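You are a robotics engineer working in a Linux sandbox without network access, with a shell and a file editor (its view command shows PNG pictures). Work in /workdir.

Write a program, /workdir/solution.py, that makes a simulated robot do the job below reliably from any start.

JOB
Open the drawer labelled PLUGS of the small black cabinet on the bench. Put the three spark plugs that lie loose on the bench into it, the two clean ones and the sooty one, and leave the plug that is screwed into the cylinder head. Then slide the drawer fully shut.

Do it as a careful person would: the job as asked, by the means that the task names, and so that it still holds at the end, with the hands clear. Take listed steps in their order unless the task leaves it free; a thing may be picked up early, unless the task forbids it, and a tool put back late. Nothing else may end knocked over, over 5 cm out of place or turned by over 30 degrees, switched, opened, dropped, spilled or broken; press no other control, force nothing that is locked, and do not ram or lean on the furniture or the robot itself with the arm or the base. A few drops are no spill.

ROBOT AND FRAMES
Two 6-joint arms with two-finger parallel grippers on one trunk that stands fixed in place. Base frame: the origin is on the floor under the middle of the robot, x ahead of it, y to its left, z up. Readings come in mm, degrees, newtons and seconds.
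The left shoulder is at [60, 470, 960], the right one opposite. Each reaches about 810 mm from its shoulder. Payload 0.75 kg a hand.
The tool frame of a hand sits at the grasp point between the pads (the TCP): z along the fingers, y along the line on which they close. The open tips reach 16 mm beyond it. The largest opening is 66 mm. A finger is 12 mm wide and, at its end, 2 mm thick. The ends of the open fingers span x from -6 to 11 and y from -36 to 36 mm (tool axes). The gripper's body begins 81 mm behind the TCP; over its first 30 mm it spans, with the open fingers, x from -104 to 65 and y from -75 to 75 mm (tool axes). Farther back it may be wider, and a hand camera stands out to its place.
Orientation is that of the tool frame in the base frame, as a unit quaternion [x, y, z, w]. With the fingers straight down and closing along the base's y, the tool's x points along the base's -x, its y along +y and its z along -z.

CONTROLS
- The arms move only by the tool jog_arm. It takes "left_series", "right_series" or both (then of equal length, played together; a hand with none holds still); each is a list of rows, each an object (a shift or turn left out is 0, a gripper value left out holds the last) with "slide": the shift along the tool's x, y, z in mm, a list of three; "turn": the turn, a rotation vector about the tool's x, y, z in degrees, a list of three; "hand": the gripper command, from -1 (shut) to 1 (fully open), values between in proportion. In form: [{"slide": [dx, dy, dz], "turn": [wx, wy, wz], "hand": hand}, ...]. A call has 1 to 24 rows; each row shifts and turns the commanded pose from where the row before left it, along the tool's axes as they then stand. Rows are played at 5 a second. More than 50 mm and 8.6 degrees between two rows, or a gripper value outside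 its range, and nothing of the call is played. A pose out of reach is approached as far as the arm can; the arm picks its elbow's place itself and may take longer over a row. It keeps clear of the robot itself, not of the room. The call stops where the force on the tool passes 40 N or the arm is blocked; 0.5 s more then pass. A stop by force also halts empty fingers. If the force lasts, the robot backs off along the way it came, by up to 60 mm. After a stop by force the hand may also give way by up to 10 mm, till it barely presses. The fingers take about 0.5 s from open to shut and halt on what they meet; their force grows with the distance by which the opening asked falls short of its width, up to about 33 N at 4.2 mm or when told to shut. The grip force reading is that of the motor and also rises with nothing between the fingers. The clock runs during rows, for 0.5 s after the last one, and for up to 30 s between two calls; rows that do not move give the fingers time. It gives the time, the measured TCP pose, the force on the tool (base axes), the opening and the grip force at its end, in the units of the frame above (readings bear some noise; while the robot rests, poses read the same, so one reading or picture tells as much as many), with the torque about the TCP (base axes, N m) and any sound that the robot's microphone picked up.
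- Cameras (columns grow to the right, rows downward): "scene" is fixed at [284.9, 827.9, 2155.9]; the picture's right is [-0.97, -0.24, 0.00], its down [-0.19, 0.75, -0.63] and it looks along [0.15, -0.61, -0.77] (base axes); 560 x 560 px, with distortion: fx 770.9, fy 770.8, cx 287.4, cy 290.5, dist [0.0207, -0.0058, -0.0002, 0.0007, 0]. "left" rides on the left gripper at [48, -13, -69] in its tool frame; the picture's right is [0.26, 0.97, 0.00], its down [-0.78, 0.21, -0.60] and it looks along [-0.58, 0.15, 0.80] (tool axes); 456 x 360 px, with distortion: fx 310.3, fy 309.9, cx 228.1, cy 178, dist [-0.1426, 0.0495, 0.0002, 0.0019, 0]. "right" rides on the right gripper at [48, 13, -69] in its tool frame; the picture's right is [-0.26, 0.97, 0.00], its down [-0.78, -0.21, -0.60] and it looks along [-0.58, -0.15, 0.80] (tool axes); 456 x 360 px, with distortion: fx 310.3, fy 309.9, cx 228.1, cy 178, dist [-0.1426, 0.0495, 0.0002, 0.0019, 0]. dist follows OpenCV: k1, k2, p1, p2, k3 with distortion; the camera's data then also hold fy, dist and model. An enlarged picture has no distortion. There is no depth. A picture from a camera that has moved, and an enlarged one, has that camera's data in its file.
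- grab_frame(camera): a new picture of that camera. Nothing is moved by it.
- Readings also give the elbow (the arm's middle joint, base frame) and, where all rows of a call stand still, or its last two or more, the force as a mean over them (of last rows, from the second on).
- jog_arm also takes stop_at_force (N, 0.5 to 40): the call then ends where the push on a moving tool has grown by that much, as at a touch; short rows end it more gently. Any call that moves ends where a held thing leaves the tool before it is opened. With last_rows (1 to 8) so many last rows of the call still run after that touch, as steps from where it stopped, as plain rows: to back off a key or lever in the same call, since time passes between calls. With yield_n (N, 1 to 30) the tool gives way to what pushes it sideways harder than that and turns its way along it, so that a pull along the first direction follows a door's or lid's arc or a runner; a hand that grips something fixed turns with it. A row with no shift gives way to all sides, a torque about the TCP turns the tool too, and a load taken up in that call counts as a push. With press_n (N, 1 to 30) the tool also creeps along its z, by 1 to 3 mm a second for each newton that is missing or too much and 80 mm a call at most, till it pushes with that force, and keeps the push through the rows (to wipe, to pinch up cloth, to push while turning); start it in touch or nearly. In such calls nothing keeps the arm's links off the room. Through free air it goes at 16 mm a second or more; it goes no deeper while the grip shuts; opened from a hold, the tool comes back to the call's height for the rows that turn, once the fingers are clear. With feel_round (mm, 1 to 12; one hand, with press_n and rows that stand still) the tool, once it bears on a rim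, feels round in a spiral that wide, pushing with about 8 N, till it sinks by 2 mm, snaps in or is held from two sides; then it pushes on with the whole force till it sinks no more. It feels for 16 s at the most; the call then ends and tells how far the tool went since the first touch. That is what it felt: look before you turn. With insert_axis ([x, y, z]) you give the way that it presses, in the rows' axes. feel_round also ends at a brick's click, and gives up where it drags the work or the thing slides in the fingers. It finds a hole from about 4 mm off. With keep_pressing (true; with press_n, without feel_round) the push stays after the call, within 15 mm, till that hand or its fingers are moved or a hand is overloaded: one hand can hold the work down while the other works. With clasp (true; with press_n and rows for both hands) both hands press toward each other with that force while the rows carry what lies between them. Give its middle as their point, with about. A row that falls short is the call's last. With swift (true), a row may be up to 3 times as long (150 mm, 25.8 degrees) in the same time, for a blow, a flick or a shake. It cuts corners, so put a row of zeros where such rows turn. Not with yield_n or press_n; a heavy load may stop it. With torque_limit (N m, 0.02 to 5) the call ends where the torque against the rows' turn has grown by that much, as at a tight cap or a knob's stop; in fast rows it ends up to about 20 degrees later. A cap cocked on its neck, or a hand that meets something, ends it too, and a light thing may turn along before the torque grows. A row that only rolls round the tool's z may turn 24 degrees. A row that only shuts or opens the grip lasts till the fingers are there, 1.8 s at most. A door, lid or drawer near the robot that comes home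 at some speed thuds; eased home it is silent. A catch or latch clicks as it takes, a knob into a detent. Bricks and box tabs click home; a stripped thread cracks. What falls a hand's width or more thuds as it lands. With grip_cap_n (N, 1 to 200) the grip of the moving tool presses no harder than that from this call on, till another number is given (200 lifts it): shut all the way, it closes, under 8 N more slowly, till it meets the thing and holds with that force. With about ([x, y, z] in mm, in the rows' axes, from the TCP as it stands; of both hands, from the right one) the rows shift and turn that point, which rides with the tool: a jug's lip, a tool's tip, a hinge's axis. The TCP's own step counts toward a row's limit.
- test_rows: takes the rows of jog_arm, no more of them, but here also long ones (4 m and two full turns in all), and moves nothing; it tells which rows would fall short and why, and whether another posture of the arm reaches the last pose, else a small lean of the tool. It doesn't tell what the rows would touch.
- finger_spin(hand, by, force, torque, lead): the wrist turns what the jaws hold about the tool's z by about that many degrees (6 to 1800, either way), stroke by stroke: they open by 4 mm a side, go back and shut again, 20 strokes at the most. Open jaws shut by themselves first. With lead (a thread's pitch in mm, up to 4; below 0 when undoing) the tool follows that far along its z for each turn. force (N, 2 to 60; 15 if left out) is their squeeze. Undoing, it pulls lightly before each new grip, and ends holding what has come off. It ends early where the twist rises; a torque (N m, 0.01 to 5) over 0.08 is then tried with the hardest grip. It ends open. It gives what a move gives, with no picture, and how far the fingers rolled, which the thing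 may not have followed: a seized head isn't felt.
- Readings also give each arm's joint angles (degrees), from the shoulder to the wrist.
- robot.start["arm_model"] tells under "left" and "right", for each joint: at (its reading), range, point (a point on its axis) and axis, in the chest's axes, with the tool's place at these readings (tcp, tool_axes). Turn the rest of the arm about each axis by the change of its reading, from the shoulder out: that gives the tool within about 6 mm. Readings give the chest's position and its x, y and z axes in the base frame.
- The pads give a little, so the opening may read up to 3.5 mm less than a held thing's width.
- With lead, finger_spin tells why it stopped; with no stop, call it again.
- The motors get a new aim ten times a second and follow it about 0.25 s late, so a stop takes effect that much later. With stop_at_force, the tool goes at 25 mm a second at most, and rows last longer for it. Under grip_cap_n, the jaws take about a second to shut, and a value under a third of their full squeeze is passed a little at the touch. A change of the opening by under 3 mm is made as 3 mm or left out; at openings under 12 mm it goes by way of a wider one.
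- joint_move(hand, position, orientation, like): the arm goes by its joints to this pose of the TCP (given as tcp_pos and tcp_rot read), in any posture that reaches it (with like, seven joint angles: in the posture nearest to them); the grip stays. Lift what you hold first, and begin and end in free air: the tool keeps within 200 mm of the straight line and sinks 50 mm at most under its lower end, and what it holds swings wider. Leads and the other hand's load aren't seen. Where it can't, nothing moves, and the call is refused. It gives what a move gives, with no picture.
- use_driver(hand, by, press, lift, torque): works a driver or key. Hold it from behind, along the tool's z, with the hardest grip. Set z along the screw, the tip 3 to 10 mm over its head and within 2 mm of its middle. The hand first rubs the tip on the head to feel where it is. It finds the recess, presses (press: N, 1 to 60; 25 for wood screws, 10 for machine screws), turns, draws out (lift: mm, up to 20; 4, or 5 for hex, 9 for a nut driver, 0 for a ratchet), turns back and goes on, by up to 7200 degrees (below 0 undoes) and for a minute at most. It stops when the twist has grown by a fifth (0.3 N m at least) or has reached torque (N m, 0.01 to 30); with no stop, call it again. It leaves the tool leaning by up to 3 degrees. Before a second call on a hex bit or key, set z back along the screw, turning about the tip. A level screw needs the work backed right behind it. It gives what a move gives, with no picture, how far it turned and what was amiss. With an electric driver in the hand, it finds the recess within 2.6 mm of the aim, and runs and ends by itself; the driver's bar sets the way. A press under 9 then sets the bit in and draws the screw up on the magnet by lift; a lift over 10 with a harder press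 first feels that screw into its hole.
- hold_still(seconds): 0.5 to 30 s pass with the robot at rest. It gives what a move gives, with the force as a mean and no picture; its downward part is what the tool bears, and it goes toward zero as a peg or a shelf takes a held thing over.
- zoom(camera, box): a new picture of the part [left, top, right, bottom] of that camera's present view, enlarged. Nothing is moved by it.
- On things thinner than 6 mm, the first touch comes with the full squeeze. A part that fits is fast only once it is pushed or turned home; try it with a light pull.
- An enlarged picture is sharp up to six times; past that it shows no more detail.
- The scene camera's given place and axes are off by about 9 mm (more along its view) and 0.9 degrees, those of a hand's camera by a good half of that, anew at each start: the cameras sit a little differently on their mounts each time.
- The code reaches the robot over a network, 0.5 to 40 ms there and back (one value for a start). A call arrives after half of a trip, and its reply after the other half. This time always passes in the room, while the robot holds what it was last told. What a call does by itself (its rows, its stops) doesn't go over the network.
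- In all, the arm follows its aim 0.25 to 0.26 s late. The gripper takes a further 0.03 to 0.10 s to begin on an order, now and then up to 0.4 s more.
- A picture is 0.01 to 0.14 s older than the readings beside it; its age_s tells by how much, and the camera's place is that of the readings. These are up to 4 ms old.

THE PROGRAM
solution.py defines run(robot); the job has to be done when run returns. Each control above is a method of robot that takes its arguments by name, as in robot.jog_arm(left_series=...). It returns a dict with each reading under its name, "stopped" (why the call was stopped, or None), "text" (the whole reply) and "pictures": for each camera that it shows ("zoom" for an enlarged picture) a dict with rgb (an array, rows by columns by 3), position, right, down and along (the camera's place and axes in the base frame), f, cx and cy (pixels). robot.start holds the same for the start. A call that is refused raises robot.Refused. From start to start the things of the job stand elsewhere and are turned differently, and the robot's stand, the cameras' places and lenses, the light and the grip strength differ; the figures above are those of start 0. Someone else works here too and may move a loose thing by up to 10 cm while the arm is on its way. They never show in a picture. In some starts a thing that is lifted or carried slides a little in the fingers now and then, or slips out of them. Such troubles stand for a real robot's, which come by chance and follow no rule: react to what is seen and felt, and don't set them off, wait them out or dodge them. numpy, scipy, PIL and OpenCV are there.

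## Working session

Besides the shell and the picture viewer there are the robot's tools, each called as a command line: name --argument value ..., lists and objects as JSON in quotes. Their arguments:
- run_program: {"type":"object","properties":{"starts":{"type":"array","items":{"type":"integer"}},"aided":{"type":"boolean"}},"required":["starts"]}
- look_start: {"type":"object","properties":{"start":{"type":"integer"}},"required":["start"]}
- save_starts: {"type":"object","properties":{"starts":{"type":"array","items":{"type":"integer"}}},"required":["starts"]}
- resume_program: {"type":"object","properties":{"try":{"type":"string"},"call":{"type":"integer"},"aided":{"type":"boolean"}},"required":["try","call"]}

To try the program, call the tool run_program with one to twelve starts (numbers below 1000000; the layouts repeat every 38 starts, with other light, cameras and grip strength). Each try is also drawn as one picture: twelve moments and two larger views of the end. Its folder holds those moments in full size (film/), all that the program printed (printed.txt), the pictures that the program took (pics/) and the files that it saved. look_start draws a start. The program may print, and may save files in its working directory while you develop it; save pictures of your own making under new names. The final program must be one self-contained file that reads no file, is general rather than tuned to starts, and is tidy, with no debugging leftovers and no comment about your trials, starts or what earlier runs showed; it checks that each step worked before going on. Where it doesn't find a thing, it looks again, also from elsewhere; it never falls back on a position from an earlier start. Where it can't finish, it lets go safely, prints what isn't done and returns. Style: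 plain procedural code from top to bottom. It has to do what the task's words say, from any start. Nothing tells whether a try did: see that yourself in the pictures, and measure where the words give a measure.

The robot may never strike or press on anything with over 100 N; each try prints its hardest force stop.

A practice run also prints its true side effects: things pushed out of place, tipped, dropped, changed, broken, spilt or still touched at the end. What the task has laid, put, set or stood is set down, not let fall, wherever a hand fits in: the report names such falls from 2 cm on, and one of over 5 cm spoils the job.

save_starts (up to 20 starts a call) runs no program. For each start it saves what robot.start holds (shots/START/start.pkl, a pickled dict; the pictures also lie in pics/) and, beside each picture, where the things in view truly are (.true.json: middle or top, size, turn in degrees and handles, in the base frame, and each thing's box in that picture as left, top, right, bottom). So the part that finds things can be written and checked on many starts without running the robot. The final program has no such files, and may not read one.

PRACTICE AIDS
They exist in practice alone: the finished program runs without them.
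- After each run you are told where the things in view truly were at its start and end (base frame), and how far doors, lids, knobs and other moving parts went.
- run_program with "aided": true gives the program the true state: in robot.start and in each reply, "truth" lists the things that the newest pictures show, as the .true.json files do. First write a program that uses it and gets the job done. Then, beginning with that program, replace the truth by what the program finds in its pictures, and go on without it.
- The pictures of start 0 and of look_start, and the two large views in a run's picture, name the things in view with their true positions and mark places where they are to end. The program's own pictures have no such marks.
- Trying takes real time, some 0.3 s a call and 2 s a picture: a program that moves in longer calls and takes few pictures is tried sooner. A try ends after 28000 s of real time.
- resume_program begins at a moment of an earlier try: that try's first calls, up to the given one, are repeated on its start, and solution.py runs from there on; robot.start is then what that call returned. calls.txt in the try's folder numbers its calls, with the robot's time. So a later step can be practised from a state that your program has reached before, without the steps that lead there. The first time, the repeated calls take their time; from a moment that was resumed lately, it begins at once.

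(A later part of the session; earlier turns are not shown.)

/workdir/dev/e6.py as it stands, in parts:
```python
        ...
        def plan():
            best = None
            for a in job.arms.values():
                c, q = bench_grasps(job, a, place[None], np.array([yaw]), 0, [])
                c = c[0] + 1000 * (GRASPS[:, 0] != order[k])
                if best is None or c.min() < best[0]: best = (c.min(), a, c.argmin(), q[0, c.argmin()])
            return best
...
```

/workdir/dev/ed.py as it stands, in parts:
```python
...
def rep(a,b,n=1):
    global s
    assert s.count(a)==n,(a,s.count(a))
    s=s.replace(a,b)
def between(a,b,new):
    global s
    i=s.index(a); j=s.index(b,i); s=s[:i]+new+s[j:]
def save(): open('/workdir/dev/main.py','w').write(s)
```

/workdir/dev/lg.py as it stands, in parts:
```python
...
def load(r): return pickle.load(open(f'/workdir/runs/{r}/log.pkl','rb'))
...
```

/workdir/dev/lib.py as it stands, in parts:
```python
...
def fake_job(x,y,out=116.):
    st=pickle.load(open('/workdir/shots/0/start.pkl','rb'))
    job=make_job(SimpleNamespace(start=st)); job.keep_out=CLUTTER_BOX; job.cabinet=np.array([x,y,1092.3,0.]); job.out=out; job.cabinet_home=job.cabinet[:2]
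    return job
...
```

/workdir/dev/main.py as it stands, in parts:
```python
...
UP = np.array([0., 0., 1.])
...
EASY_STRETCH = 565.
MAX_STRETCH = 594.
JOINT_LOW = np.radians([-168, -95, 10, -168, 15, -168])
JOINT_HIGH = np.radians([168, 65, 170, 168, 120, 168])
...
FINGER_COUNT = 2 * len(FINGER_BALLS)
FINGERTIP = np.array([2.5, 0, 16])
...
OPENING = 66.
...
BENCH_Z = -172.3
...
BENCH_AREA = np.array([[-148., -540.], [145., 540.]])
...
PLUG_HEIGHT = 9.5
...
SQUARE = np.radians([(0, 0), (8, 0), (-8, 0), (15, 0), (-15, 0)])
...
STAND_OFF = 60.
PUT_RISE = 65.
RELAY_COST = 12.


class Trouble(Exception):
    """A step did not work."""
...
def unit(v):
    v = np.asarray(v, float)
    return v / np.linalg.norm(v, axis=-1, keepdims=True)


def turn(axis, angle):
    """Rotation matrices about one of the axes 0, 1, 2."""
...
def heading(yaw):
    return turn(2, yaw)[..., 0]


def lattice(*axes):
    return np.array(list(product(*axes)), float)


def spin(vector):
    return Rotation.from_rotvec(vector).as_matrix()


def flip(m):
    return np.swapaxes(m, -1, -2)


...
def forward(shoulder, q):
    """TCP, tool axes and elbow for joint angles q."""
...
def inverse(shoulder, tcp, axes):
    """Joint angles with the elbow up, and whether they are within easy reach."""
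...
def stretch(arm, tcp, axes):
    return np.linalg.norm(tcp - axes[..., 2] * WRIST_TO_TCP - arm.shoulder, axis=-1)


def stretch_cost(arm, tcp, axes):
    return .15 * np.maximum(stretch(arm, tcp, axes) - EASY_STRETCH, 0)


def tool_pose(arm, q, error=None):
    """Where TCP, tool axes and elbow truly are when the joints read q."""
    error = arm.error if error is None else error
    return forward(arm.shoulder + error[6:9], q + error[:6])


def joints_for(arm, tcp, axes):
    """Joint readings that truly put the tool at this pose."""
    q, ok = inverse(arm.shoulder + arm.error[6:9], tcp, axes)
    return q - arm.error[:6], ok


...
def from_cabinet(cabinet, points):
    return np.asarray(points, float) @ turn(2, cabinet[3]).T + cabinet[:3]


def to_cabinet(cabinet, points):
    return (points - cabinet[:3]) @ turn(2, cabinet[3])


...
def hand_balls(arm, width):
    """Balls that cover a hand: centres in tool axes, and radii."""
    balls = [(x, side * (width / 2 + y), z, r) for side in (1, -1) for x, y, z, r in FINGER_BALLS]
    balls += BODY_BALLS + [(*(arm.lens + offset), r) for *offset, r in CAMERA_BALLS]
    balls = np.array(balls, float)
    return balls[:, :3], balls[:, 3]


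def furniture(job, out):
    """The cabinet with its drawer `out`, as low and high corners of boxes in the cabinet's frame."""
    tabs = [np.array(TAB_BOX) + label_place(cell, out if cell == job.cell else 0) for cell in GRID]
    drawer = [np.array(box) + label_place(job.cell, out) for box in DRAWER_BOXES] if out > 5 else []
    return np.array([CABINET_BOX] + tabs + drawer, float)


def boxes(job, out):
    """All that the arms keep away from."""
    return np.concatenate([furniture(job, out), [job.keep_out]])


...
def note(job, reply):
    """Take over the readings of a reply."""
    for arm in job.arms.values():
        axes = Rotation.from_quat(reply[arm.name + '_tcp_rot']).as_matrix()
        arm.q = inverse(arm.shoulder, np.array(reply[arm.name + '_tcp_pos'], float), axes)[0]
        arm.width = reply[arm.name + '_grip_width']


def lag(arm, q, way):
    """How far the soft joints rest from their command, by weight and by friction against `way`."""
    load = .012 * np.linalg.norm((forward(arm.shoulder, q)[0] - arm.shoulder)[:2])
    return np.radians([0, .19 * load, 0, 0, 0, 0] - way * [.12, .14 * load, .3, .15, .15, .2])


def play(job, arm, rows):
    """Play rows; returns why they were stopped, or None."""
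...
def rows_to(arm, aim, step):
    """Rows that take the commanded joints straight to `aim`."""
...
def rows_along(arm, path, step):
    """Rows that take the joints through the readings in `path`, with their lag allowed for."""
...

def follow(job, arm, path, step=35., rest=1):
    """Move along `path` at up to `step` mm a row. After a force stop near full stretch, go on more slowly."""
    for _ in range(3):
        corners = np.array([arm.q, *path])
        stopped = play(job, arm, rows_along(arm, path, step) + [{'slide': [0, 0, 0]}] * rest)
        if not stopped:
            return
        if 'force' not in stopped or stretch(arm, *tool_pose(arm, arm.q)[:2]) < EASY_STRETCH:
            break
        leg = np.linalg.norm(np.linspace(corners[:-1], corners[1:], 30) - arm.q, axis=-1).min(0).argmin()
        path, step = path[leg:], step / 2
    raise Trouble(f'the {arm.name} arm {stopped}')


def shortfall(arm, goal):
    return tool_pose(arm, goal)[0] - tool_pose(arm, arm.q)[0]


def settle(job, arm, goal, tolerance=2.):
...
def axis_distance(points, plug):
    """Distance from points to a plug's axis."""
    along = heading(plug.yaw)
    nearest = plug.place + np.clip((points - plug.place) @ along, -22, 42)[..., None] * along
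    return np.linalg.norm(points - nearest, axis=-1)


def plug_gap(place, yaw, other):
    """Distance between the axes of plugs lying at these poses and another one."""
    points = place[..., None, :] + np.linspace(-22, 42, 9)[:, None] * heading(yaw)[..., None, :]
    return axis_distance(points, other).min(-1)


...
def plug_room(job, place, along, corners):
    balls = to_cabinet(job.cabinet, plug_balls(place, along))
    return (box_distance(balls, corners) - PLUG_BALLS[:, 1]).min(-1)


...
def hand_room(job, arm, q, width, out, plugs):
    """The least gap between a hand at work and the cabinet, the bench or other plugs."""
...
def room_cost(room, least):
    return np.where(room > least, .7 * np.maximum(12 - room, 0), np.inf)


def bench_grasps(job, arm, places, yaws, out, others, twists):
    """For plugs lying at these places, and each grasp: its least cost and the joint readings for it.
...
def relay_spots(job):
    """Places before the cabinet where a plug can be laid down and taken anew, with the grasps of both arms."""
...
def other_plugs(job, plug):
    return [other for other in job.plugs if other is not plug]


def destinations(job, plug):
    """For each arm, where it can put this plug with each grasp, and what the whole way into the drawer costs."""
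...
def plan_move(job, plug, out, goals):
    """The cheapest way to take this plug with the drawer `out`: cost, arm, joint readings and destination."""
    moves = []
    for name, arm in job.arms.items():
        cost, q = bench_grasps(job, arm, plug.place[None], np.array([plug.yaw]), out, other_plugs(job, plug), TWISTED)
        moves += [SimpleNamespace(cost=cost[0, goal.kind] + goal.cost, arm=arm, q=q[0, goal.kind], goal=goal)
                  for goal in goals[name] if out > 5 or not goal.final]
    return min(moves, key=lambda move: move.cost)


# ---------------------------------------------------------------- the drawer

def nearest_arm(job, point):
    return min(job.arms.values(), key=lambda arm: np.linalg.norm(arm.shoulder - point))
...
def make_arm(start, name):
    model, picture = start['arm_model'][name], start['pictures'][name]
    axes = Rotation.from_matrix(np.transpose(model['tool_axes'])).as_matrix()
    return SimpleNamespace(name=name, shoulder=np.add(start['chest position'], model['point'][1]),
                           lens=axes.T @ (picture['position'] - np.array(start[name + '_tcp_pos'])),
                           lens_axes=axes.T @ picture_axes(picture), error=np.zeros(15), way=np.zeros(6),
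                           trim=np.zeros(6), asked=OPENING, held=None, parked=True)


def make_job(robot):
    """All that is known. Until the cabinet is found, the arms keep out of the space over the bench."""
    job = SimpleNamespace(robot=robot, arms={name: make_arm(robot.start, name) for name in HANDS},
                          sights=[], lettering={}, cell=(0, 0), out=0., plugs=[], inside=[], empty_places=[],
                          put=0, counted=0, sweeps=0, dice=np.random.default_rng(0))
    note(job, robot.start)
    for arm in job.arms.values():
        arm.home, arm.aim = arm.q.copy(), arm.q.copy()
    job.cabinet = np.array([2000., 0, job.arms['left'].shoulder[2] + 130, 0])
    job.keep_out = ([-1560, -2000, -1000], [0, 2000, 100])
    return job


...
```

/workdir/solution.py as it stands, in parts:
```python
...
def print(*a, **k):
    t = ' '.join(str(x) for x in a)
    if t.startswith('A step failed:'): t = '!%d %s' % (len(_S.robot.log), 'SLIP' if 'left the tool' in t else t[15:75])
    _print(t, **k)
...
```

View /workdir/tmp/a.png

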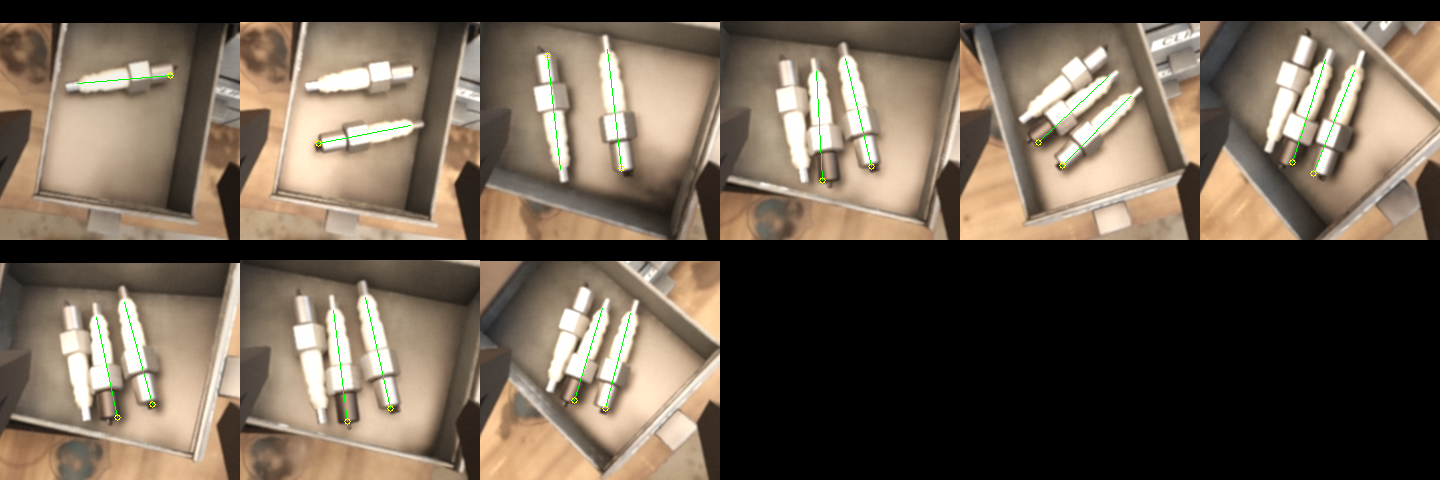

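```bash
cd /workdir/dev; cat ed.py; cat mk.sh; cat replay.py | head -60; sed -n 150,165p /workdir/runs/021_start21/calls.txt | cut -c1-200
```

```text
s=open('/workdir/dev/main.py').read()
def rep(a,b,n=1):
    global s
    assert s.count(a)==n,(a,s.count(a))
    s=s.replace(a,b)
def between(a,b,new):
    global s
    i=s.index(a); j=s.index(b,i); s=s[:i]+new+s[j:]
def save(): open('/workdir/dev/main.py','w').write(s)
#!/bin/bash
cd /workdir/dev; cat main.py "$@" harness.py > ../solution.py
"""replay a logged run offline through the current code: python replay.py RUN"""
import sys,pickle,traceback
exec(compile(open('/workdir/solution.py').read(),'/workdir/solution.py','exec'))
class End(BaseException): pass
class Fake:
    offline=True
    class Refused(Exception): pass
    def __init__(s,run):
        s.all=pickle.load(open(f'/workdir/runs/{run}/log.pkl','rb')); s.start=s.all[0][2]; s.log=s.all[:1]
    def __getattr__(s,name):
        def call(**kw):
            if len(s.log)>=min(len(s.all),s.stop): raise End()
            e=s.all[len(s.log)]
            if e[0]!=name: print('diverged at',len(s.log),name,e[0]); raise End()
            s.log.append(e); return e[2]
        return call
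def replay(r,stop=10**9):
    robot=Fake(r); robot.stop=stop
    try: run(robot)
    except End: pass
    return _S.job
if __name__=='__main__': replay(sys.argv[1])
150 413.4 s jog_arm
151 413.4 s grab_frame
152 426.7 s jog_arm
153 426.7 s grab_frame
154 432.0 s jog_arm
155 435.7 s jog_arm
156 435.7 s grab_frame
157 437.4 s jog_arm
158 439.0 s jog_arm
159 440.3 s jog_arm
160 441.6 s jog_arm
161 443.1 s jog_arm
162 445.2 s jog_arm
163 446.7 s hold_still
164 449.2 s jog_arm
165 451.5 s jog_arm
```

```bash
cd /workdir/dev; cat > exp1.py <<'E'


def run(robot):
    import pickle
    np.set_printoptions(suppress=True, linewidth=170, precision=2)
    log = pickle.load(open('/workdir/runs/021_start21/log.pkl', 'rb'))
    job = make_job(SimpleNamespace(start=log[0][2])); job.robot = robot
    arm = job.arms['right']
    # rebuild the commanded pose
    tcp = np.array(log[0][2]['right_tcp_pos']); axes = Rotation.from_quat(log[0][2]['right_tcp_rot']).as_matrix()
    for n, kw, d in log[1:160]:
        for r in kw.get('right_series', []):
            tcp = tcp + axes @ r.get('slide', [0, 0, 0]); axes = axes @ spin(np.radians(r.get('turn', [0, 0, 0])))
    note(job, robot.start); arm.aim = inverse(arm.shoulder, tcp, axes)[0]
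    print('q', np.degrees(arm.q), 'aim-q', np.degrees(arm.aim - arm.q))
    q0 = arm.q.copy()
    def go(tag, aim, step=15):
        r = robot.jog_arm(right_series=rows_to(arm, aim, step) + [{'slide': [0, 0, 0]}])
        note(job, r)
        if r['stopped']: arm.aim = arm.q.copy()
        print(tag, np.degrees(arm.q), np.degrees(arm.aim - arm.q)[:3], round(stretch(arm, *forward(arm.shoulder, arm.q)[:2])), round(np.linalg.norm(r['right_ft_force'])), (r['stopped'] or '')[:60])
    sag = lambda q: lag(arm, q, np.zeros(6))
    go('relax', arm.q - sag(arm.q))
    a = arm.aim.copy(); a[1] -= np.radians(3); go('sh', a)
    a = arm.aim.copy(); a[1] -= np.radians(3); go('sh', a)
    go('relax', arm.q - sag(arm.q))
    a = arm.aim.copy(); a[2] += np.radians(4); go('el', a)
    go('relax', arm.q - sag(arm.q))
    a = arm.aim.copy(); a[2] -= np.radians(4); go('el-', a)
    a = arm.aim.copy(); a[1] -= np.radians(2); a[2] += np.radians(2); go('both slow', a, 2)
    a = arm.aim.copy(); a[1] += np.radians(2); a[2] -= np.radians(2); go('back', a, 2)
    a = arm.aim.copy(); a[1] -= np.radians(2); a[2] += np.radians(2); go('both', a, 15)
    a = arm.aim.copy(); a[1] += np.radians(2); a[2] -= np.radians(2); go('back', a, 2)
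    t, ax, _ = forward(arm.shoulder, arm.q + np.radians([0, -8, 8, 0, 0, 0]))
    try:
        r = robot.joint_move(hand='right', position=t.tolist(), orientation=Rotation.from_matrix(ax).as_quat().tolist(), like=robot.start['right_joint angles'])
        note(job, r); print('joint_move', np.degrees(arm.q), r['text'][:300])
    except Exception as e: print('refused', e)
E
cat main.py exp1.py > ../solution.py
```

```text
(no output)
```

resume_program --try "021_start21" --call 159 --aided true

```text
start 21: the program ran to its end; ended at 456 s after 12 calls; force stops 3, the hardest at 40 N; side effects: plug sooty is still touched; picture: runs/022_start21/film.png
truly, at the start (base frame, mm): plugs drawer middle [645.0, -84.0, 1073.0], slid to 0.0 (shut 0.0, open 121.0); spark plug middle [541.0, -295.0, 930.0], turned -112.0 degrees; sooty spark plug middle [544.0, 222.0, 930.0], turned -53.0 degrees; spark plug middle [610.0, 118.0, 930.0], turned 85.0 degrees; nuts drawer middle [645.0, -296.0, 1073.0], slid to 0.0 (shut 0.0, open 121.0); needles drawer middle [645.0, -295.0, 1009.0], slid to 0.0 (shut 0.0, open 121.0); gaskets drawer middle [645.0, -295.0, 945.0], slid to 0.0 (shut 0.0, open 121.0); additive bottle cap middle [740.0, -530.0, 1129.0], turned -90.0 degrees; screwdriver middle [690.0, 426.0, 931.0], turned -90.0 degrees
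truly, at the end (base frame, mm): plugs drawer middle [525.0, -83.0, 1073.0], slid to 120.2 (shut 0.0, open 121.0); spark plug middle [504.0, -243.0, 930.0], turned 179.0 degrees; bench drawers drawer7 top [537.0, -83.0, 1062.0], turned -90.0 degrees; sooty spark plug middle [472.0, 21.0, 976.0], turned 1.0 degrees; spark plug middle [480.0, -363.0, 930.0], turned -179.0 degrees; springs drawer middle [645.0, -83.0, 1009.0], slid to 0.0 (shut 0.0, open 121.0); jets drawer middle [645.0, -83.0, 945.0], slid to 0.0 (shut 0.0, open 121.0); clips drawer middle [645.0, -189.0, 1009.0], slid to 0.0 (shut 0.0, open 121.0); socket middle [740.0, 75.0, 937.0], turned -87.0 degrees; fuses drawer middle [645.0, -189.0, 1073.0], slid to 0.0 (shut 0.0, open 121.0); socket middle [738.0, 122.0, 936.0], turned -90.0 degrees; black parts cabinet middle [665.0, -190.0, 1020.0], turned -90.0 degrees; socket middle [750.0, 200.0, 937.0], turned 180.0 degrees; piston middle [809.0, 39.0, 946.0], turned -92.0 degrees; needles drawer middle [645.0, -295.0, 1009.0], slid to 0.0 (shut 0.0, open 121.0); gaskets drawer middle [645.0, -295.0, 945.0], slid to 0.0 (shut 0.0, open 121.0)
truly, parts that move: plugs drawer slides from 0 (shut) to 121 (open) mm: 0 at the start, 0 to 120.2 on the way, 120.2 at the end; nuts drawer slides from 0 (shut) to 121 (open) mm: 0 at the start, 0 to 0 on the way, 0 at the end; needles drawer slides from 0 (shut) to 121 (open) mm: 0 at the start, 0 to 0 on the way, 0 at the end; gaskets drawer slides from 0 (shut) to 121 (open) mm: 0 at the start, 0 to 0 on the way, 0 at the end; fuses drawer slides from 0 (shut) to 121 (open) mm: 0 at the start, 0 to 0 on the way, 0 at the end; clips drawer slides from 0 (shut) to 121 (open) mm: 0 at the start, 0 to 0 on the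 way, 0 at the end; springs drawer slides from 0 (shut) to 121 (open) mm: 0 at the start, 0 to 0 on the way, 0 at the end; floats drawer slides from 0 (shut) to 121 (open) mm: 0 at the start, 0 to 0 on the way, 0 at the end
q [  57.53   52.82   35.37  -26.89   68.44 -115.99] aim-q [-0.18 -0.84  0.94  0.24 -0.75  0.5 ]
relax [  57.56   53.04   34.75  -27.09   69.06 -116.17] [-0.03 -1.73  0.62] 593 6 
sh [  57.53   51.88   33.92  -27.06   69.25 -116.47] [0. 0. 0.] 594 24 stopped in row 4 (right hand): the force on the tool passed 
sh [  57.6    50.35   34.22  -27.2    69.24 -116.19] [0. 0. 0.] 594 10 stopped in row 4 (right hand): the force on the tool passed 
relax [  57.57   50.22   34.21  -27.17   69.35 -116.28] [ 0.03 -1.37  0.01] 594 6 
el [  57.51   50.18   37.44  -26.91   69.21 -116.46] [ 0.09 -1.33  0.78] 590 30 
relax [  57.51   50.18   37.76  -26.89   69.09 -116.36] [-0.   -1.49 -0.32] 590 9 
el- [  57.57   50.2    33.13  -26.87   69.81 -116.57] [-0.07 -1.51  0.31] 595 18 
both slow [  57.53   49.35   33.82  -26.77   69.84 -116.67] [0. 0. 0.] 594 1 stopped in row 7 (right hand): the force on the tool passed 
back [  57.57   50.48   32.6   -26.88   69.89 -116.65] [-0.04  0.87 -0.78] 595 36 
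both [  57.56   50.53   33.57  -26.85   69.98 -116.7 ] [-0.03 -1.18  0.25] 594 32 
back [  57.53   50.45   32.65  -26.81   69.76 -116.67] [ 0.    0.9  -0.83] 595 37 
joint_move [  57.56   45.69   40.24  -26.74   70.08 -116.67] t: 456.2
left_tcp_pos: [296.1, 469.7, 1158.9]
left_tcp_rot: [0.002, 1.0, -0.005, 0.005]
left_ft_force: [-0.3, -0.5, 0.0]
left_ft_torque: [-0.02, -0.01, 0.04]
left_grip_width: 33.5
left_gripper_force: 0.1
left_joint angles: [-0.4, -20.6, 0.0, 91.7, 0.6, 108.4, -0.4]
left_elbow: [9.8, 469.9, 1262.1]
r
```

```bash
cd /workdir/dev; cat > t32.py <<'E'
import pickle,glob,numpy as np
np.set_printoptions(suppress=True,linewidth=170,precision=0)
seen=set()
for p in sorted(glob.glob('/workdir/runs/0[12]*/log.pkl')):
    log=pickle.load(open(p,'rb'))
    if not isinstance(log[0],tuple): continue
    prev=None
    for i,(n,kw,d) in enumerate(log):
        if 'truth' not in d: continue
        P=[(np.array(t['centre']),t['yaw']) for t in d['truth'] if t['name'].endswith('spark plug')]
        cab=[t['centre'] for t in d['truth'] if t['name']=='black parts cabinet']
        if cab: C=cab[0]
        if prev and len(P)==3==len(prev):
            for (a,ya),(b,yb) in zip(prev,P):
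                if a[2]<932 and b[2]<932 and 15<np.linalg.norm(a-b)<130 and all(d.get(h+'_grip_width',66)>20 for h in('left','right')):
                    key=(p.split('/')[3][4:],tuple(a.round(-1)))
                    if key not in seen:
                        seen.add(key); print(p.split('/')[3],i,a[:2],ya,'->',b[:2],yb,'d',round(np.linalg.norm(a-b)),'cab',np.array(C[:2]))
        if len(P)==3: prev=P
E
python t32.py
```

```text
010_start4 105 [527. 169.] -176.0 -> [562.  97.] -163.0 d 80 cab [ 715. -190.]
013_start1 51 [ 470. -165.] 121.0 -> [ 497. -229.] 121.0 d 69 cab [665.  10.]
014_start0 55 [ 533. -145.] 71.0 -> [472. -66.] 73.0 d 100 cab [665.  10.]
014_start2 64 [494. 256.] 107.0 -> [489. 347.] 110.0 d 91 cab [ 665. -190.]
014_start2 264 [ 354. -635.] 88.0 -> [ 398. -618.] 100.0 d 49 cab [ 665. -190.]
014_start3 233 [205. 267.] 119.0 -> [153. 266.] -165.0 d 53 cab [ 659. -141.]
020_start11 56 [ 534. -201.] 62.0 -> [ 480. -190.] 69.0 d 55 cab [665.  10.]
020_start16 120 [480. -83.] 157.0 -> [ 504. -158.] 161.0 d 79 cab [664.  11.]
020_start8 51 [ 518. -222.] -64.0 -> [ 464. -292.] -67.0 d 88 cab [665.  10.]
020_start9 55 [ 465. -191.] -111.0 -> [ 503. -253.] -111.0 d 73 cab [665.  10.]
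021_start21 67 [544. 222.] -53.0 -> [585. 285.] -42.0 d 75 cab [ 665. -190.]
021_start23 132 [482.  37.] -1.0 -> [550.  45.] 1.0 d 68 cab [ 663. -190.]
021_start24 71 [568. -27.] -151.0 -> [634. -42.] -144.0 d 68 cab [ 665. -240.]
021_start25 61 [ 652. -209.] -85.0 -> [ 576. -249.] -88.0 d 86 cab [665.  10.]
```

```bash
cd /workdir/dev; cp main.py old/main_v2.py; cat > e1.py <<'E'
exec(open('ed.py').read())
rep("RELAY_COST = 12.\n","RELAY_COST = 12.\nRAKE_STROKE = 50.\nMOST_RAKES = 6\n")
rep("    return .15 * np.maximum(stretch(arm, tcp, axes) - EASY_STRETCH, 0)","    return arm.strain * np.maximum(stretch(arm, tcp, axes) - EASY_STRETCH, 0)")
between("def follow(job","def shortfall",'''def follow(job, arm, path, step=35., rest=1):
    """Move along `path` at up to `step` mm a row.

    Near full stretch, go on after a force stop as long as that gains ground, and shun such postures afterward."""
    for _ in range(10):
        corners = np.array([arm.q, *path])
        stopped = play(job, arm, rows_along(arm, path, step) + [{'slide': [0, 0, 0]}] * rest)
        if not stopped:
            return
        if ('force' not in stopped or stretch(arm, *tool_pose(arm, arm.q)[:2]) < EASY_STRETCH
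                or np.abs(arm.q - corners[0]).max() < np.radians(.3)):
            break
        leg = np.linalg.norm(np.linspace(corners[:-1], corners[1:], 30) - arm.q, axis=-1).min(0).argmin()
        path, step, arm.strain = path[leg:], min(step, 15), min(arm.strain + .2, .9)
    raise Trouble(f'the {arm.name} arm {stopped}')


''')
rep("trim=np.zeros(6), asked=OPENING, held=None, parked=True)","trim=np.zeros(6), strain=.15, asked=OPENING, held=None, origin=None, parked=True)")
rep("put=0, counted=0, sweeps=0, dice","put=0, counted=0, sweeps=0, rakes=0, dice")
rep('''    return min(moves, key=lambda move: move.cost)

''','''    return min(moves, key=lambda move: (move.cost, np.linalg.norm(move.arm.shoulder - plug.place)))


def rake_worth(job, plug, bearings):
    """What it would still cost to take a plug that was pushed along these bearings; endless where it cannot go."""
    places = plug.place + np.linspace(.2, 1, 5)[:, None, None] * RAKE_STROKE * heading(bearings)
    yaws, others = np.full(len(bearings), plug.yaw), other_plugs(job, plug)
    room = plug_room(job, places, heading(yaws), boxes(job, 0)).min(0)
    free = room > min(plug_room(job, plug.place, heading(plug.yaw), boxes(job, 0)), 8) - 2
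    for other in others:
        free &= plug_gap(places[-1], yaws, other) > 25
    grasps = [bench_grasps(job, arm, places[-1], yaws, 0, others, SQUARE)[0] for arm in job.arms.values()]
    depth = to_cabinet(job.cabinet, places[-1])[:, 0] - BENCH_AREA[0, 0]
    return np.where(free & (depth > 35), np.minimum(np.min(grasps, (0, 2)), 30) / 2 + depth / 8, np.inf)


def plan_rake(job, plug):
    """Where shut fingers are set down behind a plug, and their stroke that pushes it into the open."""
    bearings = np.radians(np.arange(0, 360, 15))
    worth = rake_worth(job, plug, bearings)
    which, touch, gap = lattice(np.flatnonzero(worth < np.inf), (-22, -10, 3, 18, 32, 44), (16, 22, 30)).reshape(-1, 3).T
    way = heading(bearings[which.astype(int)])
    lever = (touch - 5) * np.cross(way, heading(plug.yaw))[:, 2]
    base = worth[which.astype(int)] + (lever / 9)**2 + gap / 5
    tips = plug.place + touch[:, None] * heading(plug.yaw) - gap[:, None] * way
    azimuth, lean, roll = np.radians(lattice(np.arange(0, 360, 30), (15, 30, 45, 57), np.arange(0, 360, 45))).T
    turns = turn(2, azimuth) @ turn(1, np.pi + lean) @ turn(2, roll)
    rakes = []
    for arm in job.arms.values():
        balls, radii = hand_balls(arm, 0)
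        raised = (radii - turns[:, 2] @ (balls - FINGERTIP).T).max(-1) + 2 - PLUG_HEIGHT
        tip, kind = (index.ravel() for index in np.indices((len(tips), len(turns))))
        tcp, room = tips[tip] + raised[kind, None] * UP - turns[kind] @ FINGERTIP, np.full(len(tip), np.inf)
        for stroke, back in product((0, .5, 1), (0, 1)):
            shift = stroke * (RAKE_STROKE + gap[tip, None] - 10) * way[tip] - back * STAND_OFF * turns[kind, :, 2]
            q, ok = joints_for(arm, tcp + shift, turns[kind])
            room[~ok] = 0
            room[ok] = np.minimum(room[ok], hand_room(job, arm, q[ok], 0, 0, other_plugs(job, plug) if stroke else job.plugs))
            tip, kind, tcp, room = (values[room > 2] for values in (tip, kind, tcp, room))
        cost = base[tip] + room_cost(room, 2) + stretch_cost(arm, tcp, turns[kind]) + (lean[kind] / .45)**2
        rakes += [(cost[i], arm, joints_for(arm, tcp[i], turns[kind[i]])[0], (RAKE_STROKE + gap[tip[i]] - 10) * way[tip[i]])
                  for i in np.argsort(cost)[:1]]
    if not rakes:
        raise Trouble('a plug cannot be reached')
    return min(rakes, key=lambda rake: rake[0])[1:]

''')
save()
E
python e1.py; cat > t33.py <<'E'
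"""rake feasibility on infeasible plug poses"""
from lib import *
import time
rng=np.random.default_rng(int(sys.argv[1]))
for x,y in ((575,116),(575,-84),(625,-84),(575,-34),(625,-134),(575,-134))[int(sys.argv[1])::2]:
    job=fake_job(x,y,0.); job.spots=relay_spots(job)
    goals=destinations(job,SimpleNamespace(place=job.cabinet[:3]))
    print('cabinet',x,y); n=0; tot=0
    while n<10:
        px,py=rng.uniform(-60,min(120,680-x)),rng.uniform(-400,220); yaw=rng.uniform(0,2*np.pi)
        plug=SimpleNamespace(place=from_cabinet(job.cabinet,[px,py,BENCH_Z+PLUG_HEIGHT]),yaw=yaw)
        if plug_room(job,plug.place,heading(yaw),furniture(job,0))<2 or plug.place[1]<-480: continue
        job.plugs=[plug]; tot+=1
        if plan_move(job,plug,0,goals).cost<np.inf: continue
        n+=1; s='(%d %d) %d room %.0f:'%(px,py,np.degrees(yaw),plug_room(job,plug.place,heading(yaw),furniture(job,0)))
        for k in range(3):
            t=time.time()
            try: arm,q,stroke=plan_rake(job,plug)
            except Trouble: s+=' NONE'; break
            tcp,axes,_=tool_pose(arm,q)
            s+=' %s%s lean %.0f room %.0f (%.0fs)'%(arm.name[0],stroke[:2].round(),np.degrees(np.arccos(-axes[2,2])),hand_room(job,arm,q[None],0,0,job.plugs)[0],time.time()-t)
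            plug.place=plug.place+RAKE_STROKE*unit(stroke)
            c=plan_move(job,plug,0,goals).cost; s+=' -> %.0f'%c
            if c<np.inf: break
        print(s,flush=True)
    print('of',tot)
E
(python t33.py 0 > /tmp/a.txt 2>&1 & python t33.py 1 > /tmp/b.txt 2>&1; wait); cat /tmp/a.txt /tmp/b.txt
```

```text
cabinet 575 116
(95 -321) 311 room 27: NONE
(104 84) 174 room 15: NONE
(90 110) 64 room 24: NONE
(-22 31) 250 room 3: l[-49. -49.] lean 45 room 12 (0s) -> 32
(95 97) 44 room 17: NONE
(-19 79) 272 room 11: l[-70.   0.] lean 30 room 9 (0s) -> 25
(80 106) 48 room 24: NONE
(-15 -266) 305 room 3: r[-49.  49.] lean 30 room 15 (0s) -> 45
(-12 76) 6 room 10: l[-68. -18.] lean 45 room 12 (1s) -> 25
(-38 -239) 313 room 4: r[-44.  44.] lean 45 room 9 (0s) -> 39
of 177
cabinet 625 -84
(-15 68) 248 room 8: l[-49. -49.] lean 45 room 11 (0s) -> 40
(-7 89) 331 room 5: l[ 0. 70.] lean 45 room 6 (0s) -> 70
(-39 -102) 47 room 3: r[-49.  49.] lean 30 room 6 (0s) -> 36
(-24 -168) 250 room 8: r[-35.  61.] lean 30 room 9 (0s) -> 40
(-23 -71) 234 room 5: r[-35.  61.] lean 30 room 5 (0s) -> 35
(6 104) 49 room 24: l[-35. -61.] lean 45 room 13 (0s) -> inf r[ 0. 62.] lean 45 room 9 (0s) -> 125
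(-7 83) 254 room 7: l[-35. -61.] lean 45 room 12 (0s) -> inf l[-49. -49.] lean 45 room 9 (0s) -> 36
(46 125) 349 room 53: l[-49. -49.] lean 45 room 11 (0s) -> inf l[49. 49.] lean 45 room 15 (0s) -> inf l[-49. -49.] lean 45 room 11 (0s) -> inf
(43 154) 314 room 58: l[-61. -35.] lean 45 room 4 (0s) -> 85
(-25 49) 247 room 12: l[-49. -49.] lean 45 room 9 (0s) -> 37
of 64
cabinet 625 -134
(53 196) 1 room 127: l[-35. -61.] lean 45 room 11 (0s) -> inf l[-49. -49.] lean 45 room 7 (0s) -> inf l[-49. -49.] lean 45 room 7 (0s) -> 36
(47 133) 139 room 54: l[-49. -49.] lean 45 room 9 (0s) -> 78
(27 195) 304 room 94: l[-61. -35.] lean 45 room 3 (0s) -> 51
(6 149) 248 room 43: l[-35. -61.] lean 45 room 12 (0s) -> 68
(-39 -192) 288 room 2: r[-35. -61.] lean 30 room 10 (1s) -> 35
(-37 -41) 97 room 13: r[-35. -61.] lean 30 room 8 (0s) -> 37
(-34 113) 267 room 34: l[-49. -49.] lean 45 room 11 (0s) -> 38
(48 122) 159 room 49: NONE
(51 -322) 309 room 27: r[-68.  18.] lean 45 room 3 (0s) -> 33
(42 100) 48 room 18: NONE
of 81
cabinet 575 -84
(76 149) 237 room 46: l[-49. -49.] lean 45 room 11 (0s) -> 105
(39 99) 226 room 2: l[54. 31.] lean 45 room 7 (0s) -> inf NONE
(0 71) 9 room 3: r[-44.  44.] lean 45 room 3 (0s) -> 42
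(95 103) 352 room 34: NONE
(18 96) 231 room 3: l[-61. -35.] lean 45 room 12 (0s) -> 35
(86 161) 325 room 72: l[-61. -35.] lean 45 room 4 (0s) -> 50
(-25 -51) 280 room 3: NONE
(93 141) 48 room 59: NONE
(94 159) 257 room 50: l[-35. -61.] lean 45 room 12 (0s) -> inf l[49. 49.] lean 45 room 4 (0s) -> inf NONE
(44 108) 335 room 27: l[-68. -18.] lean 45 room 6 (0s) -> 58
of 97
cabinet 575 -34
(82 -309) 310 room 15: NONE
(100 119) 3 room 50: l[-49. -49.] lean 45 room 6 (0s) -> inf NONE
(103 148) 359 room 80: l[-18. -68.] lean 45 room 12 (0s) -> inf l[-49. -49.] lean 45 room 4 (0s) -> inf NONE
(-37 -113) 302 room 5: r[-49. -49.] lean 45 room 2 (0s) -> 39
(-10 66) 58 room 3: l[-44. -44.] lean 45 room 10 (0s) -> 58
(80 -306) 37 room 4: r[ -0. -70.] lean 45 room 4 (0s) -> 34
(11 -288) 13 room 3: r[-62.   0.] lean 45 room 2 (1s) -> 38
(63 84) 6 room 15: NONE
(41 -296) 335 room 11: r[ 48. -28.] lean 45 room 4 (0s) -> 78
(92 83) 188 room 13: NONE
of 144
cabinet 575 -134
(28 -310) 137 room 7: r[-61.  35.] lean 30 room 14 (1s) -> 31
(75 109) 138 room 30: l[35. 61.] lean 45 room 12 (0s) -> 60
(69 -289) 176 room 9: NONE
(34 124) 243 room 19: l[-61. -35.] lean 45 room 4 (0s) -> 64
(91 -295) 159 room 5: NONE
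(19 112) 35 room 35: l[49. 49.] lean 45 room 14 (0s) -> inf l[49. 49.] lean 45 room 15 (0s) -> inf NONE
(10 77) 358 room 8: r[-16.  60.] lean 45 room 3 (0s) -> 43
(91 129) 49 room 47: NONE
(57 165) 11 room 95: l[-35. -61.] lean 45 room 10 (0s) -> inf l[-35. -61.] lean 45 room 10 (1s) -> inf r[-16.  60.] lean 45 room 5 (0s) -> 38
(70 175) 58 room 90: l[-35. -61.] lean 45 room 13 (0s) -> inf l[-49. -49.] lean 45 room 11 (0s) -> inf l[-49. -49.] lean 45 room 13 (0s) -> 64
of 59
```

```bash
cd /workdir/dev; cat > e2.py <<'E'
exec(open('ed.py').read())
rep("RAKE_STROKE = 50.\n","""# Bounds of a rake with shut fingers: its bearing, the place on the plug that it meets, how far behind and how
# high it starts, and the hand's azimuth, lean and roll.
RAKE_BOUNDS = np.array([(-7, 7), (-22, 44), (9, 32), (0, 12), (-7, 7), (0, 1.2), (-7, 7)])
RAKE_STROKE = 50.
""")
between("def plan_rake(job","\n\n# ---------------------------------------------------------------- the drawer",'''def rake_costs(job, arm, plug, rakes):
    """For each rake: what the hand's way costs, by how much it lacks room or reach, and its joint readings."""
    bearing, touch, gap, raised, azimuth, lean, roll = rakes.T
    way, axes = heading(bearing), turn(2, azimuth) @ turn(1, np.pi + lean) @ turn(2, roll)
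    balls, radii = hand_balls(arm, 0)
    height = (radii - axes[:, 2] @ (balls - FINGERTIP).T)[:, :FINGER_COUNT].max(-1) + 2 - PLUG_HEIGHT
    meet = plug.place + touch[:, None] * heading(plug.yaw) + height[:, None] * UP - axes @ FINGERTIP
    start, end = meet - gap[:, None] * way + raised[:, None] * UP, meet + (RAKE_STROKE - 10) * way
    tcp = np.array([start - STAND_OFF * axes[..., 2], start, (start + end) / 2, end, end - STAND_OFF * axes[..., 2]])
    q = joints_for(arm, tcp, axes)[0]
    room = np.min([hand_room(job, arm, pose, 0, 0, other_plugs(job, plug)) for pose in q], 0)
    fingers = start[:, None] + balls[:FINGER_COUNT] @ flip(axes)
    overlap = (radii[:FINGER_COUNT] + (9 if plug else 0) - axis_distance(fingers, plug)).max(-1)
    beyond = 50 * np.maximum(JOINT_LOW - q, q - JOINT_HIGH).max((0, 2))
    lack = np.max([2 - room, overlap, stretch(arm, tcp, axes).max(0) - MAX_STRETCH, beyond, 0 * room], 0)
    lever = (touch - 5) * np.sin(plug.yaw - bearing)
    return (.7 * np.maximum(12 - room, 0) + stretch_cost(arm, tcp, axes).max(0) + (lever / 9)**2 + raised
            + (lean / .45)**2), lack, np.swapaxes(q, 0, 1)


def plan_rake(job, plug):
    """The arm and the joint readings for a stroke that pushes a plug into the open, found by random search."""
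    bearings = np.radians(np.arange(0, 360, 10))
    worth, plans = rake_worth(job, plug, bearings), []
    for arm in job.arms.values():
        rakes = job.dice.uniform(*RAKE_BOUNDS.T, (4000, 7))
        for spread in .8**np.arange(12):
            cost, lack, q = rake_costs(job, arm, plug, rakes)
            prospect = np.interp(rakes[:, 0], bearings, worth, period=2 * np.pi)
            best = np.argsort(cost + prospect + 20 * lack)[:60]
            plans += [(cost[i] + prospect[i], arm, q[i]) for i in best if lack[i] == 0 and prospect[i] < 100]
            steps = spread * job.dice.normal(size=(20, 60, 7)) * [.3, 9, 4, 3, .3, .12, .4]
            rakes = np.clip(np.concatenate([rakes[best], *(rakes[best] + steps)]), *RAKE_BOUNDS.T)
    if not plans:
        raise Trouble('a plug cannot be reached')
    return min(plans, key=lambda plan: plan[0])[1:]
''')
rep("(9 if plug else 0)","9")
rep("np.minimum(np.min(grasps, (0, 2)), 30) / 2 + depth / 8, np.inf)","np.minimum(np.min(grasps, (0, 2)), 30) / 2 + depth / 8, 500)")
rep("endless where it cannot go","very much where it cannot go")
save()
E
python e2.py; python - <<'E'
s=open('/workdir/dev/t33.py').read()
s=s.replace("try: arm,q,stroke=plan_rake(job,plug)","try: arm,Q=plan_rake(job,plug); q=Q[1]; stroke=tool_pose(arm,Q[3])[0]-tool_pose(arm,Q[1])[0]")
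s=s.replace("stroke[:2].round()","stroke.round()").replace("RAKE_STROKE*unit(stroke)","RAKE_STROKE*unit(stroke*[1,1,0])")
s=s.replace("        plug=SimpleNamespace(place=from","        if (x,y,n)==(575,-134,0): px,py,yaw=68,99,np.radians(216)\n        plug=SimpleNamespace(place=from")
open('/workdir/dev/t33.py','w').write(s)
E
(python t33.py 0 > /tmp/a.txt 2>&1 & python t33.py 1 > /tmp/b.txt 2>&1; wait); cat /tmp/a.txt /tmp/b.txt
```

```text
cabinet 575 116
(95 -321) 311 room 27: r[-45. -39.  -9.] lean 41 room -1 (1s) -> 54
(104 84) 174 room 15: l[-55.  38. -12.] lean 42 room -1 (1s) -> 29
(90 110) 64 room 24: l[-67.  -1.  -7.] lean 39 room -1 (1s) -> 31
(-22 31) 250 room 3: l[-52. -50.   0.] lean 37 room 12 (1s) -> 31
(95 97) 44 room 17: l[-36.  45. -10.] lean 41 room -1 (1s) -> 37
(-19 79) 272 room 11: l[-64.  -2.   0.] lean 25 room 2 (1s) -> 26
(80 106) 48 room 24: l[-72.   6.  -7.] lean 40 room -1 (1s) -> 31
(-15 -266) 305 room 3: r[-72.   4.  -0.] lean 35 room 0 (1s) -> 39
(-12 76) 6 room 10: l[-69.  -5.  -0.] lean 28 room 0 (1s) -> 25
(-38 -239) 313 room 4: r[-55.  46.   0.] lean 39 room 7 (1s) -> 38
of 177
cabinet 625 -84
(-15 68) 248 room 8: l[-63. -33.  -0.] lean 56 room -0 (1s) -> 35
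(-7 89) 331 room 5: l[-34.  63.  -0.] lean 55 room -1 (1s) -> 68
(-39 -102) 47 room 3: r[-46.  55.  -0.] lean 34 room 4 (1s) -> 37
(-24 -168) 250 room 8: r[-56.  16.  -8.] lean 29 room -1 (1s) -> 33
(-23 -71) 234 room 5: r[-59.   6.  -8.] lean 31 room -1 (1s) -> 31
(6 104) 49 room 24: l[-47. -46.  -0.] lean 55 room 1 (1s) -> 74
(-7 83) 254 room 7: l[-56. -46.   0.] lean 55 room -0 (1s) -> 42
(46 125) 349 room 53: l[-57. -28.   0.] lean 56 room -0 (1s) -> inf l[-70. -12.  -0.] lean 54 room -1 (1s) -> 62
(43 154) 314 room 58: l[-66. -20.   0.] lean 54 room -1 (1s) -> 70
(-25 49) 247 room 12: l[-55. -44.  -0.] lean 55 room -1 (1s) -> 34
of 64
cabinet 625 -134
(53 196) 1 room 127: l[-64. -28.  -0.] lean 56 room -1 (1s) -> 71
(47 133) 139 room 54: l[-64. -16.   0.] lean 56 room -1 (1s) -> 53
(27 195) 304 room 94: l[-69. -15.   0.] lean 54 room -1 (1s) -> 48
(6 149) 248 room 43: l[-64. -10.  -0.] lean 50 room -1 (1s) -> 39
(-39 -192) 288 room 2: r[-58. -39.   0.] lean 39 room -1 (1s) -> 34
(-37 -41) 97 room 13: r[-64. -11.  -4.] lean 35 room -1 (1s) -> 29
(-34 113) 267 room 34: l[-60. -40.   0.] lean 53 room -1 (1s) -> 35
(48 122) 159 room 49: l[-66. -11.  -0.] lean 56 room -1 (1s) -> 55
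(51 -322) 309 room 27: r[-67. -27.  -2.] lean 36 room -1 (1s) -> 30
(42 100) 48 room 18: NONE
of 81
cabinet 575 -84
(76 149) 237 room 46: l[-54. -47.   0.] lean 52 room -1 (1s) -> 104
(39 99) 226 room 2: l[-65. -23.  -0.] lean 54 room 0 (1s) -> 41
(0 71) 9 room 3: r[-35.  43.   0.] lean 46 room -1 (1s) -> 51
(95 103) 352 room 34: l[-61. -22.   0.] lean 56 room -1 (1s) -> inf l[-49.  42. -12.] lean 50 room -1 (1s) -> 51
(18 96) 231 room 3: l[-62. -36.   0.] lean 49 room -1 (1s) -> 35
(86 161) 325 room 72: l[-64. -13.   0.] lean 51 room -1 (1s) -> 47
(-25 -51) 280 room 3: r[-58.  -5.  -9.] lean 29 room -1 (1s) -> 33
(93 141) 48 room 59: l[-39. -60.   0.] lean 55 room -1 (1s) -> inf l[34. 46. -0.] lean 56 room -1 (1s) -> inf l[-35. -62.  -0.] lean 55 room -1 (1s) -> inf
(94 159) 257 room 50: l[-48. -54.   0.] lean 54 room -1 (1s) -> 105
(44 108) 335 room 27: l[-71.   2.   0.] lean 54 room -1 (1s) -> 48
of 97
cabinet 575 -34
(82 -309) 310 room 15: r[-56. -29.  -7.] lean 38 room -1 (1s) -> 34
(100 119) 3 room 50: l[-64. -30.  -0.] lean 54 room -1 (1s) -> 86
(103 148) 359 room 80: l[-32.  64.  -0.] lean 48 room -1 (1s) -> 45
(-37 -113) 302 room 5: r[-46. -55.   0.] lean 34 room 3 (1s) -> 39
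(-10 66) 58 room 3: l[-70.  15.  -0.] lean 41 room -1 (1s) -> 47
(80 -306) 37 room 4: r[-71. -12.  -0.] lean 37 room -1 (1s) -> 39
(11 -288) 13 room 3: r[-27. -49.   0.] lean 40 room -1 (1s) -> 34
(63 84) 6 room 15: l[-59.  34. -12.] lean 52 room -1 (1s) -> 54
(41 -296) 335 room 11: r[-55. -42.  -4.] lean 34 room -1 (1s) -> 36
(92 83) 188 room 13: l[-47.  41. -12.] lean 53 room -1 (1s) -> 50
of 144
cabinet 575 -134
(68 99) 216 room 9: l[43. 37.  0.] lean 60 room -1 (1s) -> inf NONE
(75 109) 138 room 30: l[-63. -11.  -0.] lean 55 room -1 (1s) -> 37
(69 -289) 176 room 9: r[-59.  -0.  -6.] lean 47 room -1 (1s) -> 32
(34 124) 243 room 19: l[-52. -43.   0.] lean 55 room 0 (1s) -> 70
(91 -295) 159 room 5: r[-57. -26. -12.] lean 44 room -1 (1s) -> 54
(19 112) 35 room 35: l[-66. -24.   0.] lean 56 room -1 (1s) -> 35
(10 77) 358 room 8: r[-30.  45.  -0.] lean 42 room -1 (1s) -> 37
(91 129) 49 room 47: l[-37. -40.  -0.] lean 60 room -1 (1s) -> inf l[39. 40. -2.] lean 59 room -1 (1s) -> inf l[-42. -50.   0.] lean 61 room -1 (1s) -> inf
(57 165) 11 room 95: l[-61. -38.   0.] lean 53 room -1 (1s) -> 57
(70 175) 58 room 90: l[-48. -54.  -0.] lean 54 room -1 (1s) -> inf l[-45. -51.  -0.] lean 51 room 2 (1s) -> 80
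of 59
```

```bash
cd /workdir/dev; cat > t34.py <<'E'
from lib import *
job=fake_job(575,-134,0.)
plug=SimpleNamespace(place=from_cabinet(job.cabinet,[68,99,BENCH_Z+PLUG_HEIGHT]),yaw=np.radians(216)); job.plugs=[plug]
B=np.radians(np.arange(0,360,15)); W=rake_worth(job,plug,B); print(np.c_[np.degrees(B),W].round().T)
for lo,hi in (((9,32),(0,12)),((0,32),(0,18))):
  for arm in job.arms.values():
    for b in range(90,200,15):
        bd=RAKE_BOUNDS.copy(); bd[0]=np.radians(b); bd[2]=lo; bd[3]=hi
        rakes=job.dice.uniform(*bd.T,(4000,7))
        for spread in .8**np.arange(14):
            cost,lack,q=rake_costs(job,arm,plug,rakes); best=np.argsort(cost+20*lack)[:60]
            steps = spread * job.dice.normal(size=(20, 60, 7)) * [.3, 9, 4, 3, .3, .12, .4]
            r=rakes[best[0]]; l=lack[best[0]]; c=cost[best[0]]
            rakes = np.clip(np.concatenate([rakes[best], *(rakes[best] + steps)]), *bd.T)
        print(lo,arm.name,b,'lack %.1f cost %.0f'%(l,c),r[1:4].round(),np.degrees(r[4:]).round()%360)
E
python t34.py
```

```text
[[  0.  15.  30.  45.  60.  75.  90. 105. 120. 135. 150. 165. 180. 195. 210. 225. 240. 255. 270. 285. 300. 315. 330. 345.]
 [500. 500. 500.  46.  45.  44.  42.  40.  39.  38.  37.  36.  36. 500. 500. 500. 500. 500. 500. 500. 500. 500. 500. 500.]]
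(9, 32) left 90 lack 0.0 cost 38 [44.  9.  9.] [148.  61. 150.]
(9, 32) left 105 lack 0.0 cost 45 [44.  9. 12.] [148.  61. 150.]
(9, 32) left 120 lack 1.1 cost 48 [44. 12. 12.] [148.  62. 150.]
(9, 32) left 135 lack 2.1 cost 49 [44. 14. 12.] [147.  63. 150.]
(9, 32) left 150 lack 2.9 cost 40 [37. 15. 12.] [145.  62. 151.]
(9, 32) left 165 lack 3.5 cost 29 [30.  9. 12.] [139.  59. 150.]
(9, 32) left 180 lack 3.5 cost 28 [26. 11. 12.] [139.  59. 150.]
(9, 32) left 195 lack 3.5 cost 27 [33. 19. 12.] [137.  59. 150.]
(9, 32) right 90 lack 9.5 cost 39 [44.  9.  0.] [168.  69. 211.]
(9, 32) right 105 lack 9.4 cost 36 [36.  9.  1.] [172.  60. 159.]
(9, 32) right 120 lack 8.3 cost 33 [24.  9.  6.] [180.  50.  84.]
(9, 32) right 135 lack 5.6 cost 32 [20.  9.  9.] [180.  49.  89.]
(9, 32) right 150 lack 5.0 cost 39 [32.  9. 11.] [169.  58. 168.]
(9, 32) right 165 lack 4.4 cost 37 [33.  9. 11.] [170.  57. 170.]
(9, 32) right 180 lack 4.0 cost 35 [32.  9. 12.] [171.  57. 158.]
(9, 32) right 195 lack 4.0 cost 33 [38. 11. 12.] [170.  58. 143.]
(0, 32) left 90 lack 0.0 cost 31 [24.  0. 16.] [132.  58. 150.]
(0, 32) left 105 lack 0.0 cost 30 [12.  0. 16.] [132.  59. 150.]
(0, 32) left 120 lack 0.0 cost 33 [22.  0. 16.] [131.  58. 151.]
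(0, 32) left 135 lack 0.0 cost 34 [24.  1. 16.] [146.  59. 149.]
(0, 32) left 150 lack 0.0 cost 31 [14.  0. 17.] [146.  59. 149.]
(0, 32) left 165 lack 0.0 cost 31 [24.  0. 16.] [143.  58. 150.]
(0, 32) left 180 lack 0.0 cost 29 [18.  0. 16.] [141.  58. 150.]
(0, 32) left 195 lack 0.0 cost 28 [28.  0. 16.] [139.  57. 150.]
(0, 32) right 90 lack 5.4 cost 43 [40.  0. 11.] [172.  66. 211.]
(0, 32) right 105 lack 4.2 cost 46 [40.  0. 12.] [174.  57. 161.]
(0, 32) right 120 lack 2.8 cost 47 [40.  0. 14.] [172.  56. 161.]
(0, 32) right 135 lack 1.8 cost 35 [25.  0. 15.] [182.  47.  85.]
(0, 32) right 150 lack 1.1 cost 45 [41.  0. 15.] [168.  56. 162.]
(0, 32) right 165 lack 1.1 cost 42 [41.  0. 15.] [168.  56. 161.]
(0, 32) right 180 lack 1.0 cost 38 [41.  0. 16.] [168.  56. 160.]
(0, 32) right 195 lack 1.1 cost 34 [40.  0. 15.] [168.  56. 160.]
```

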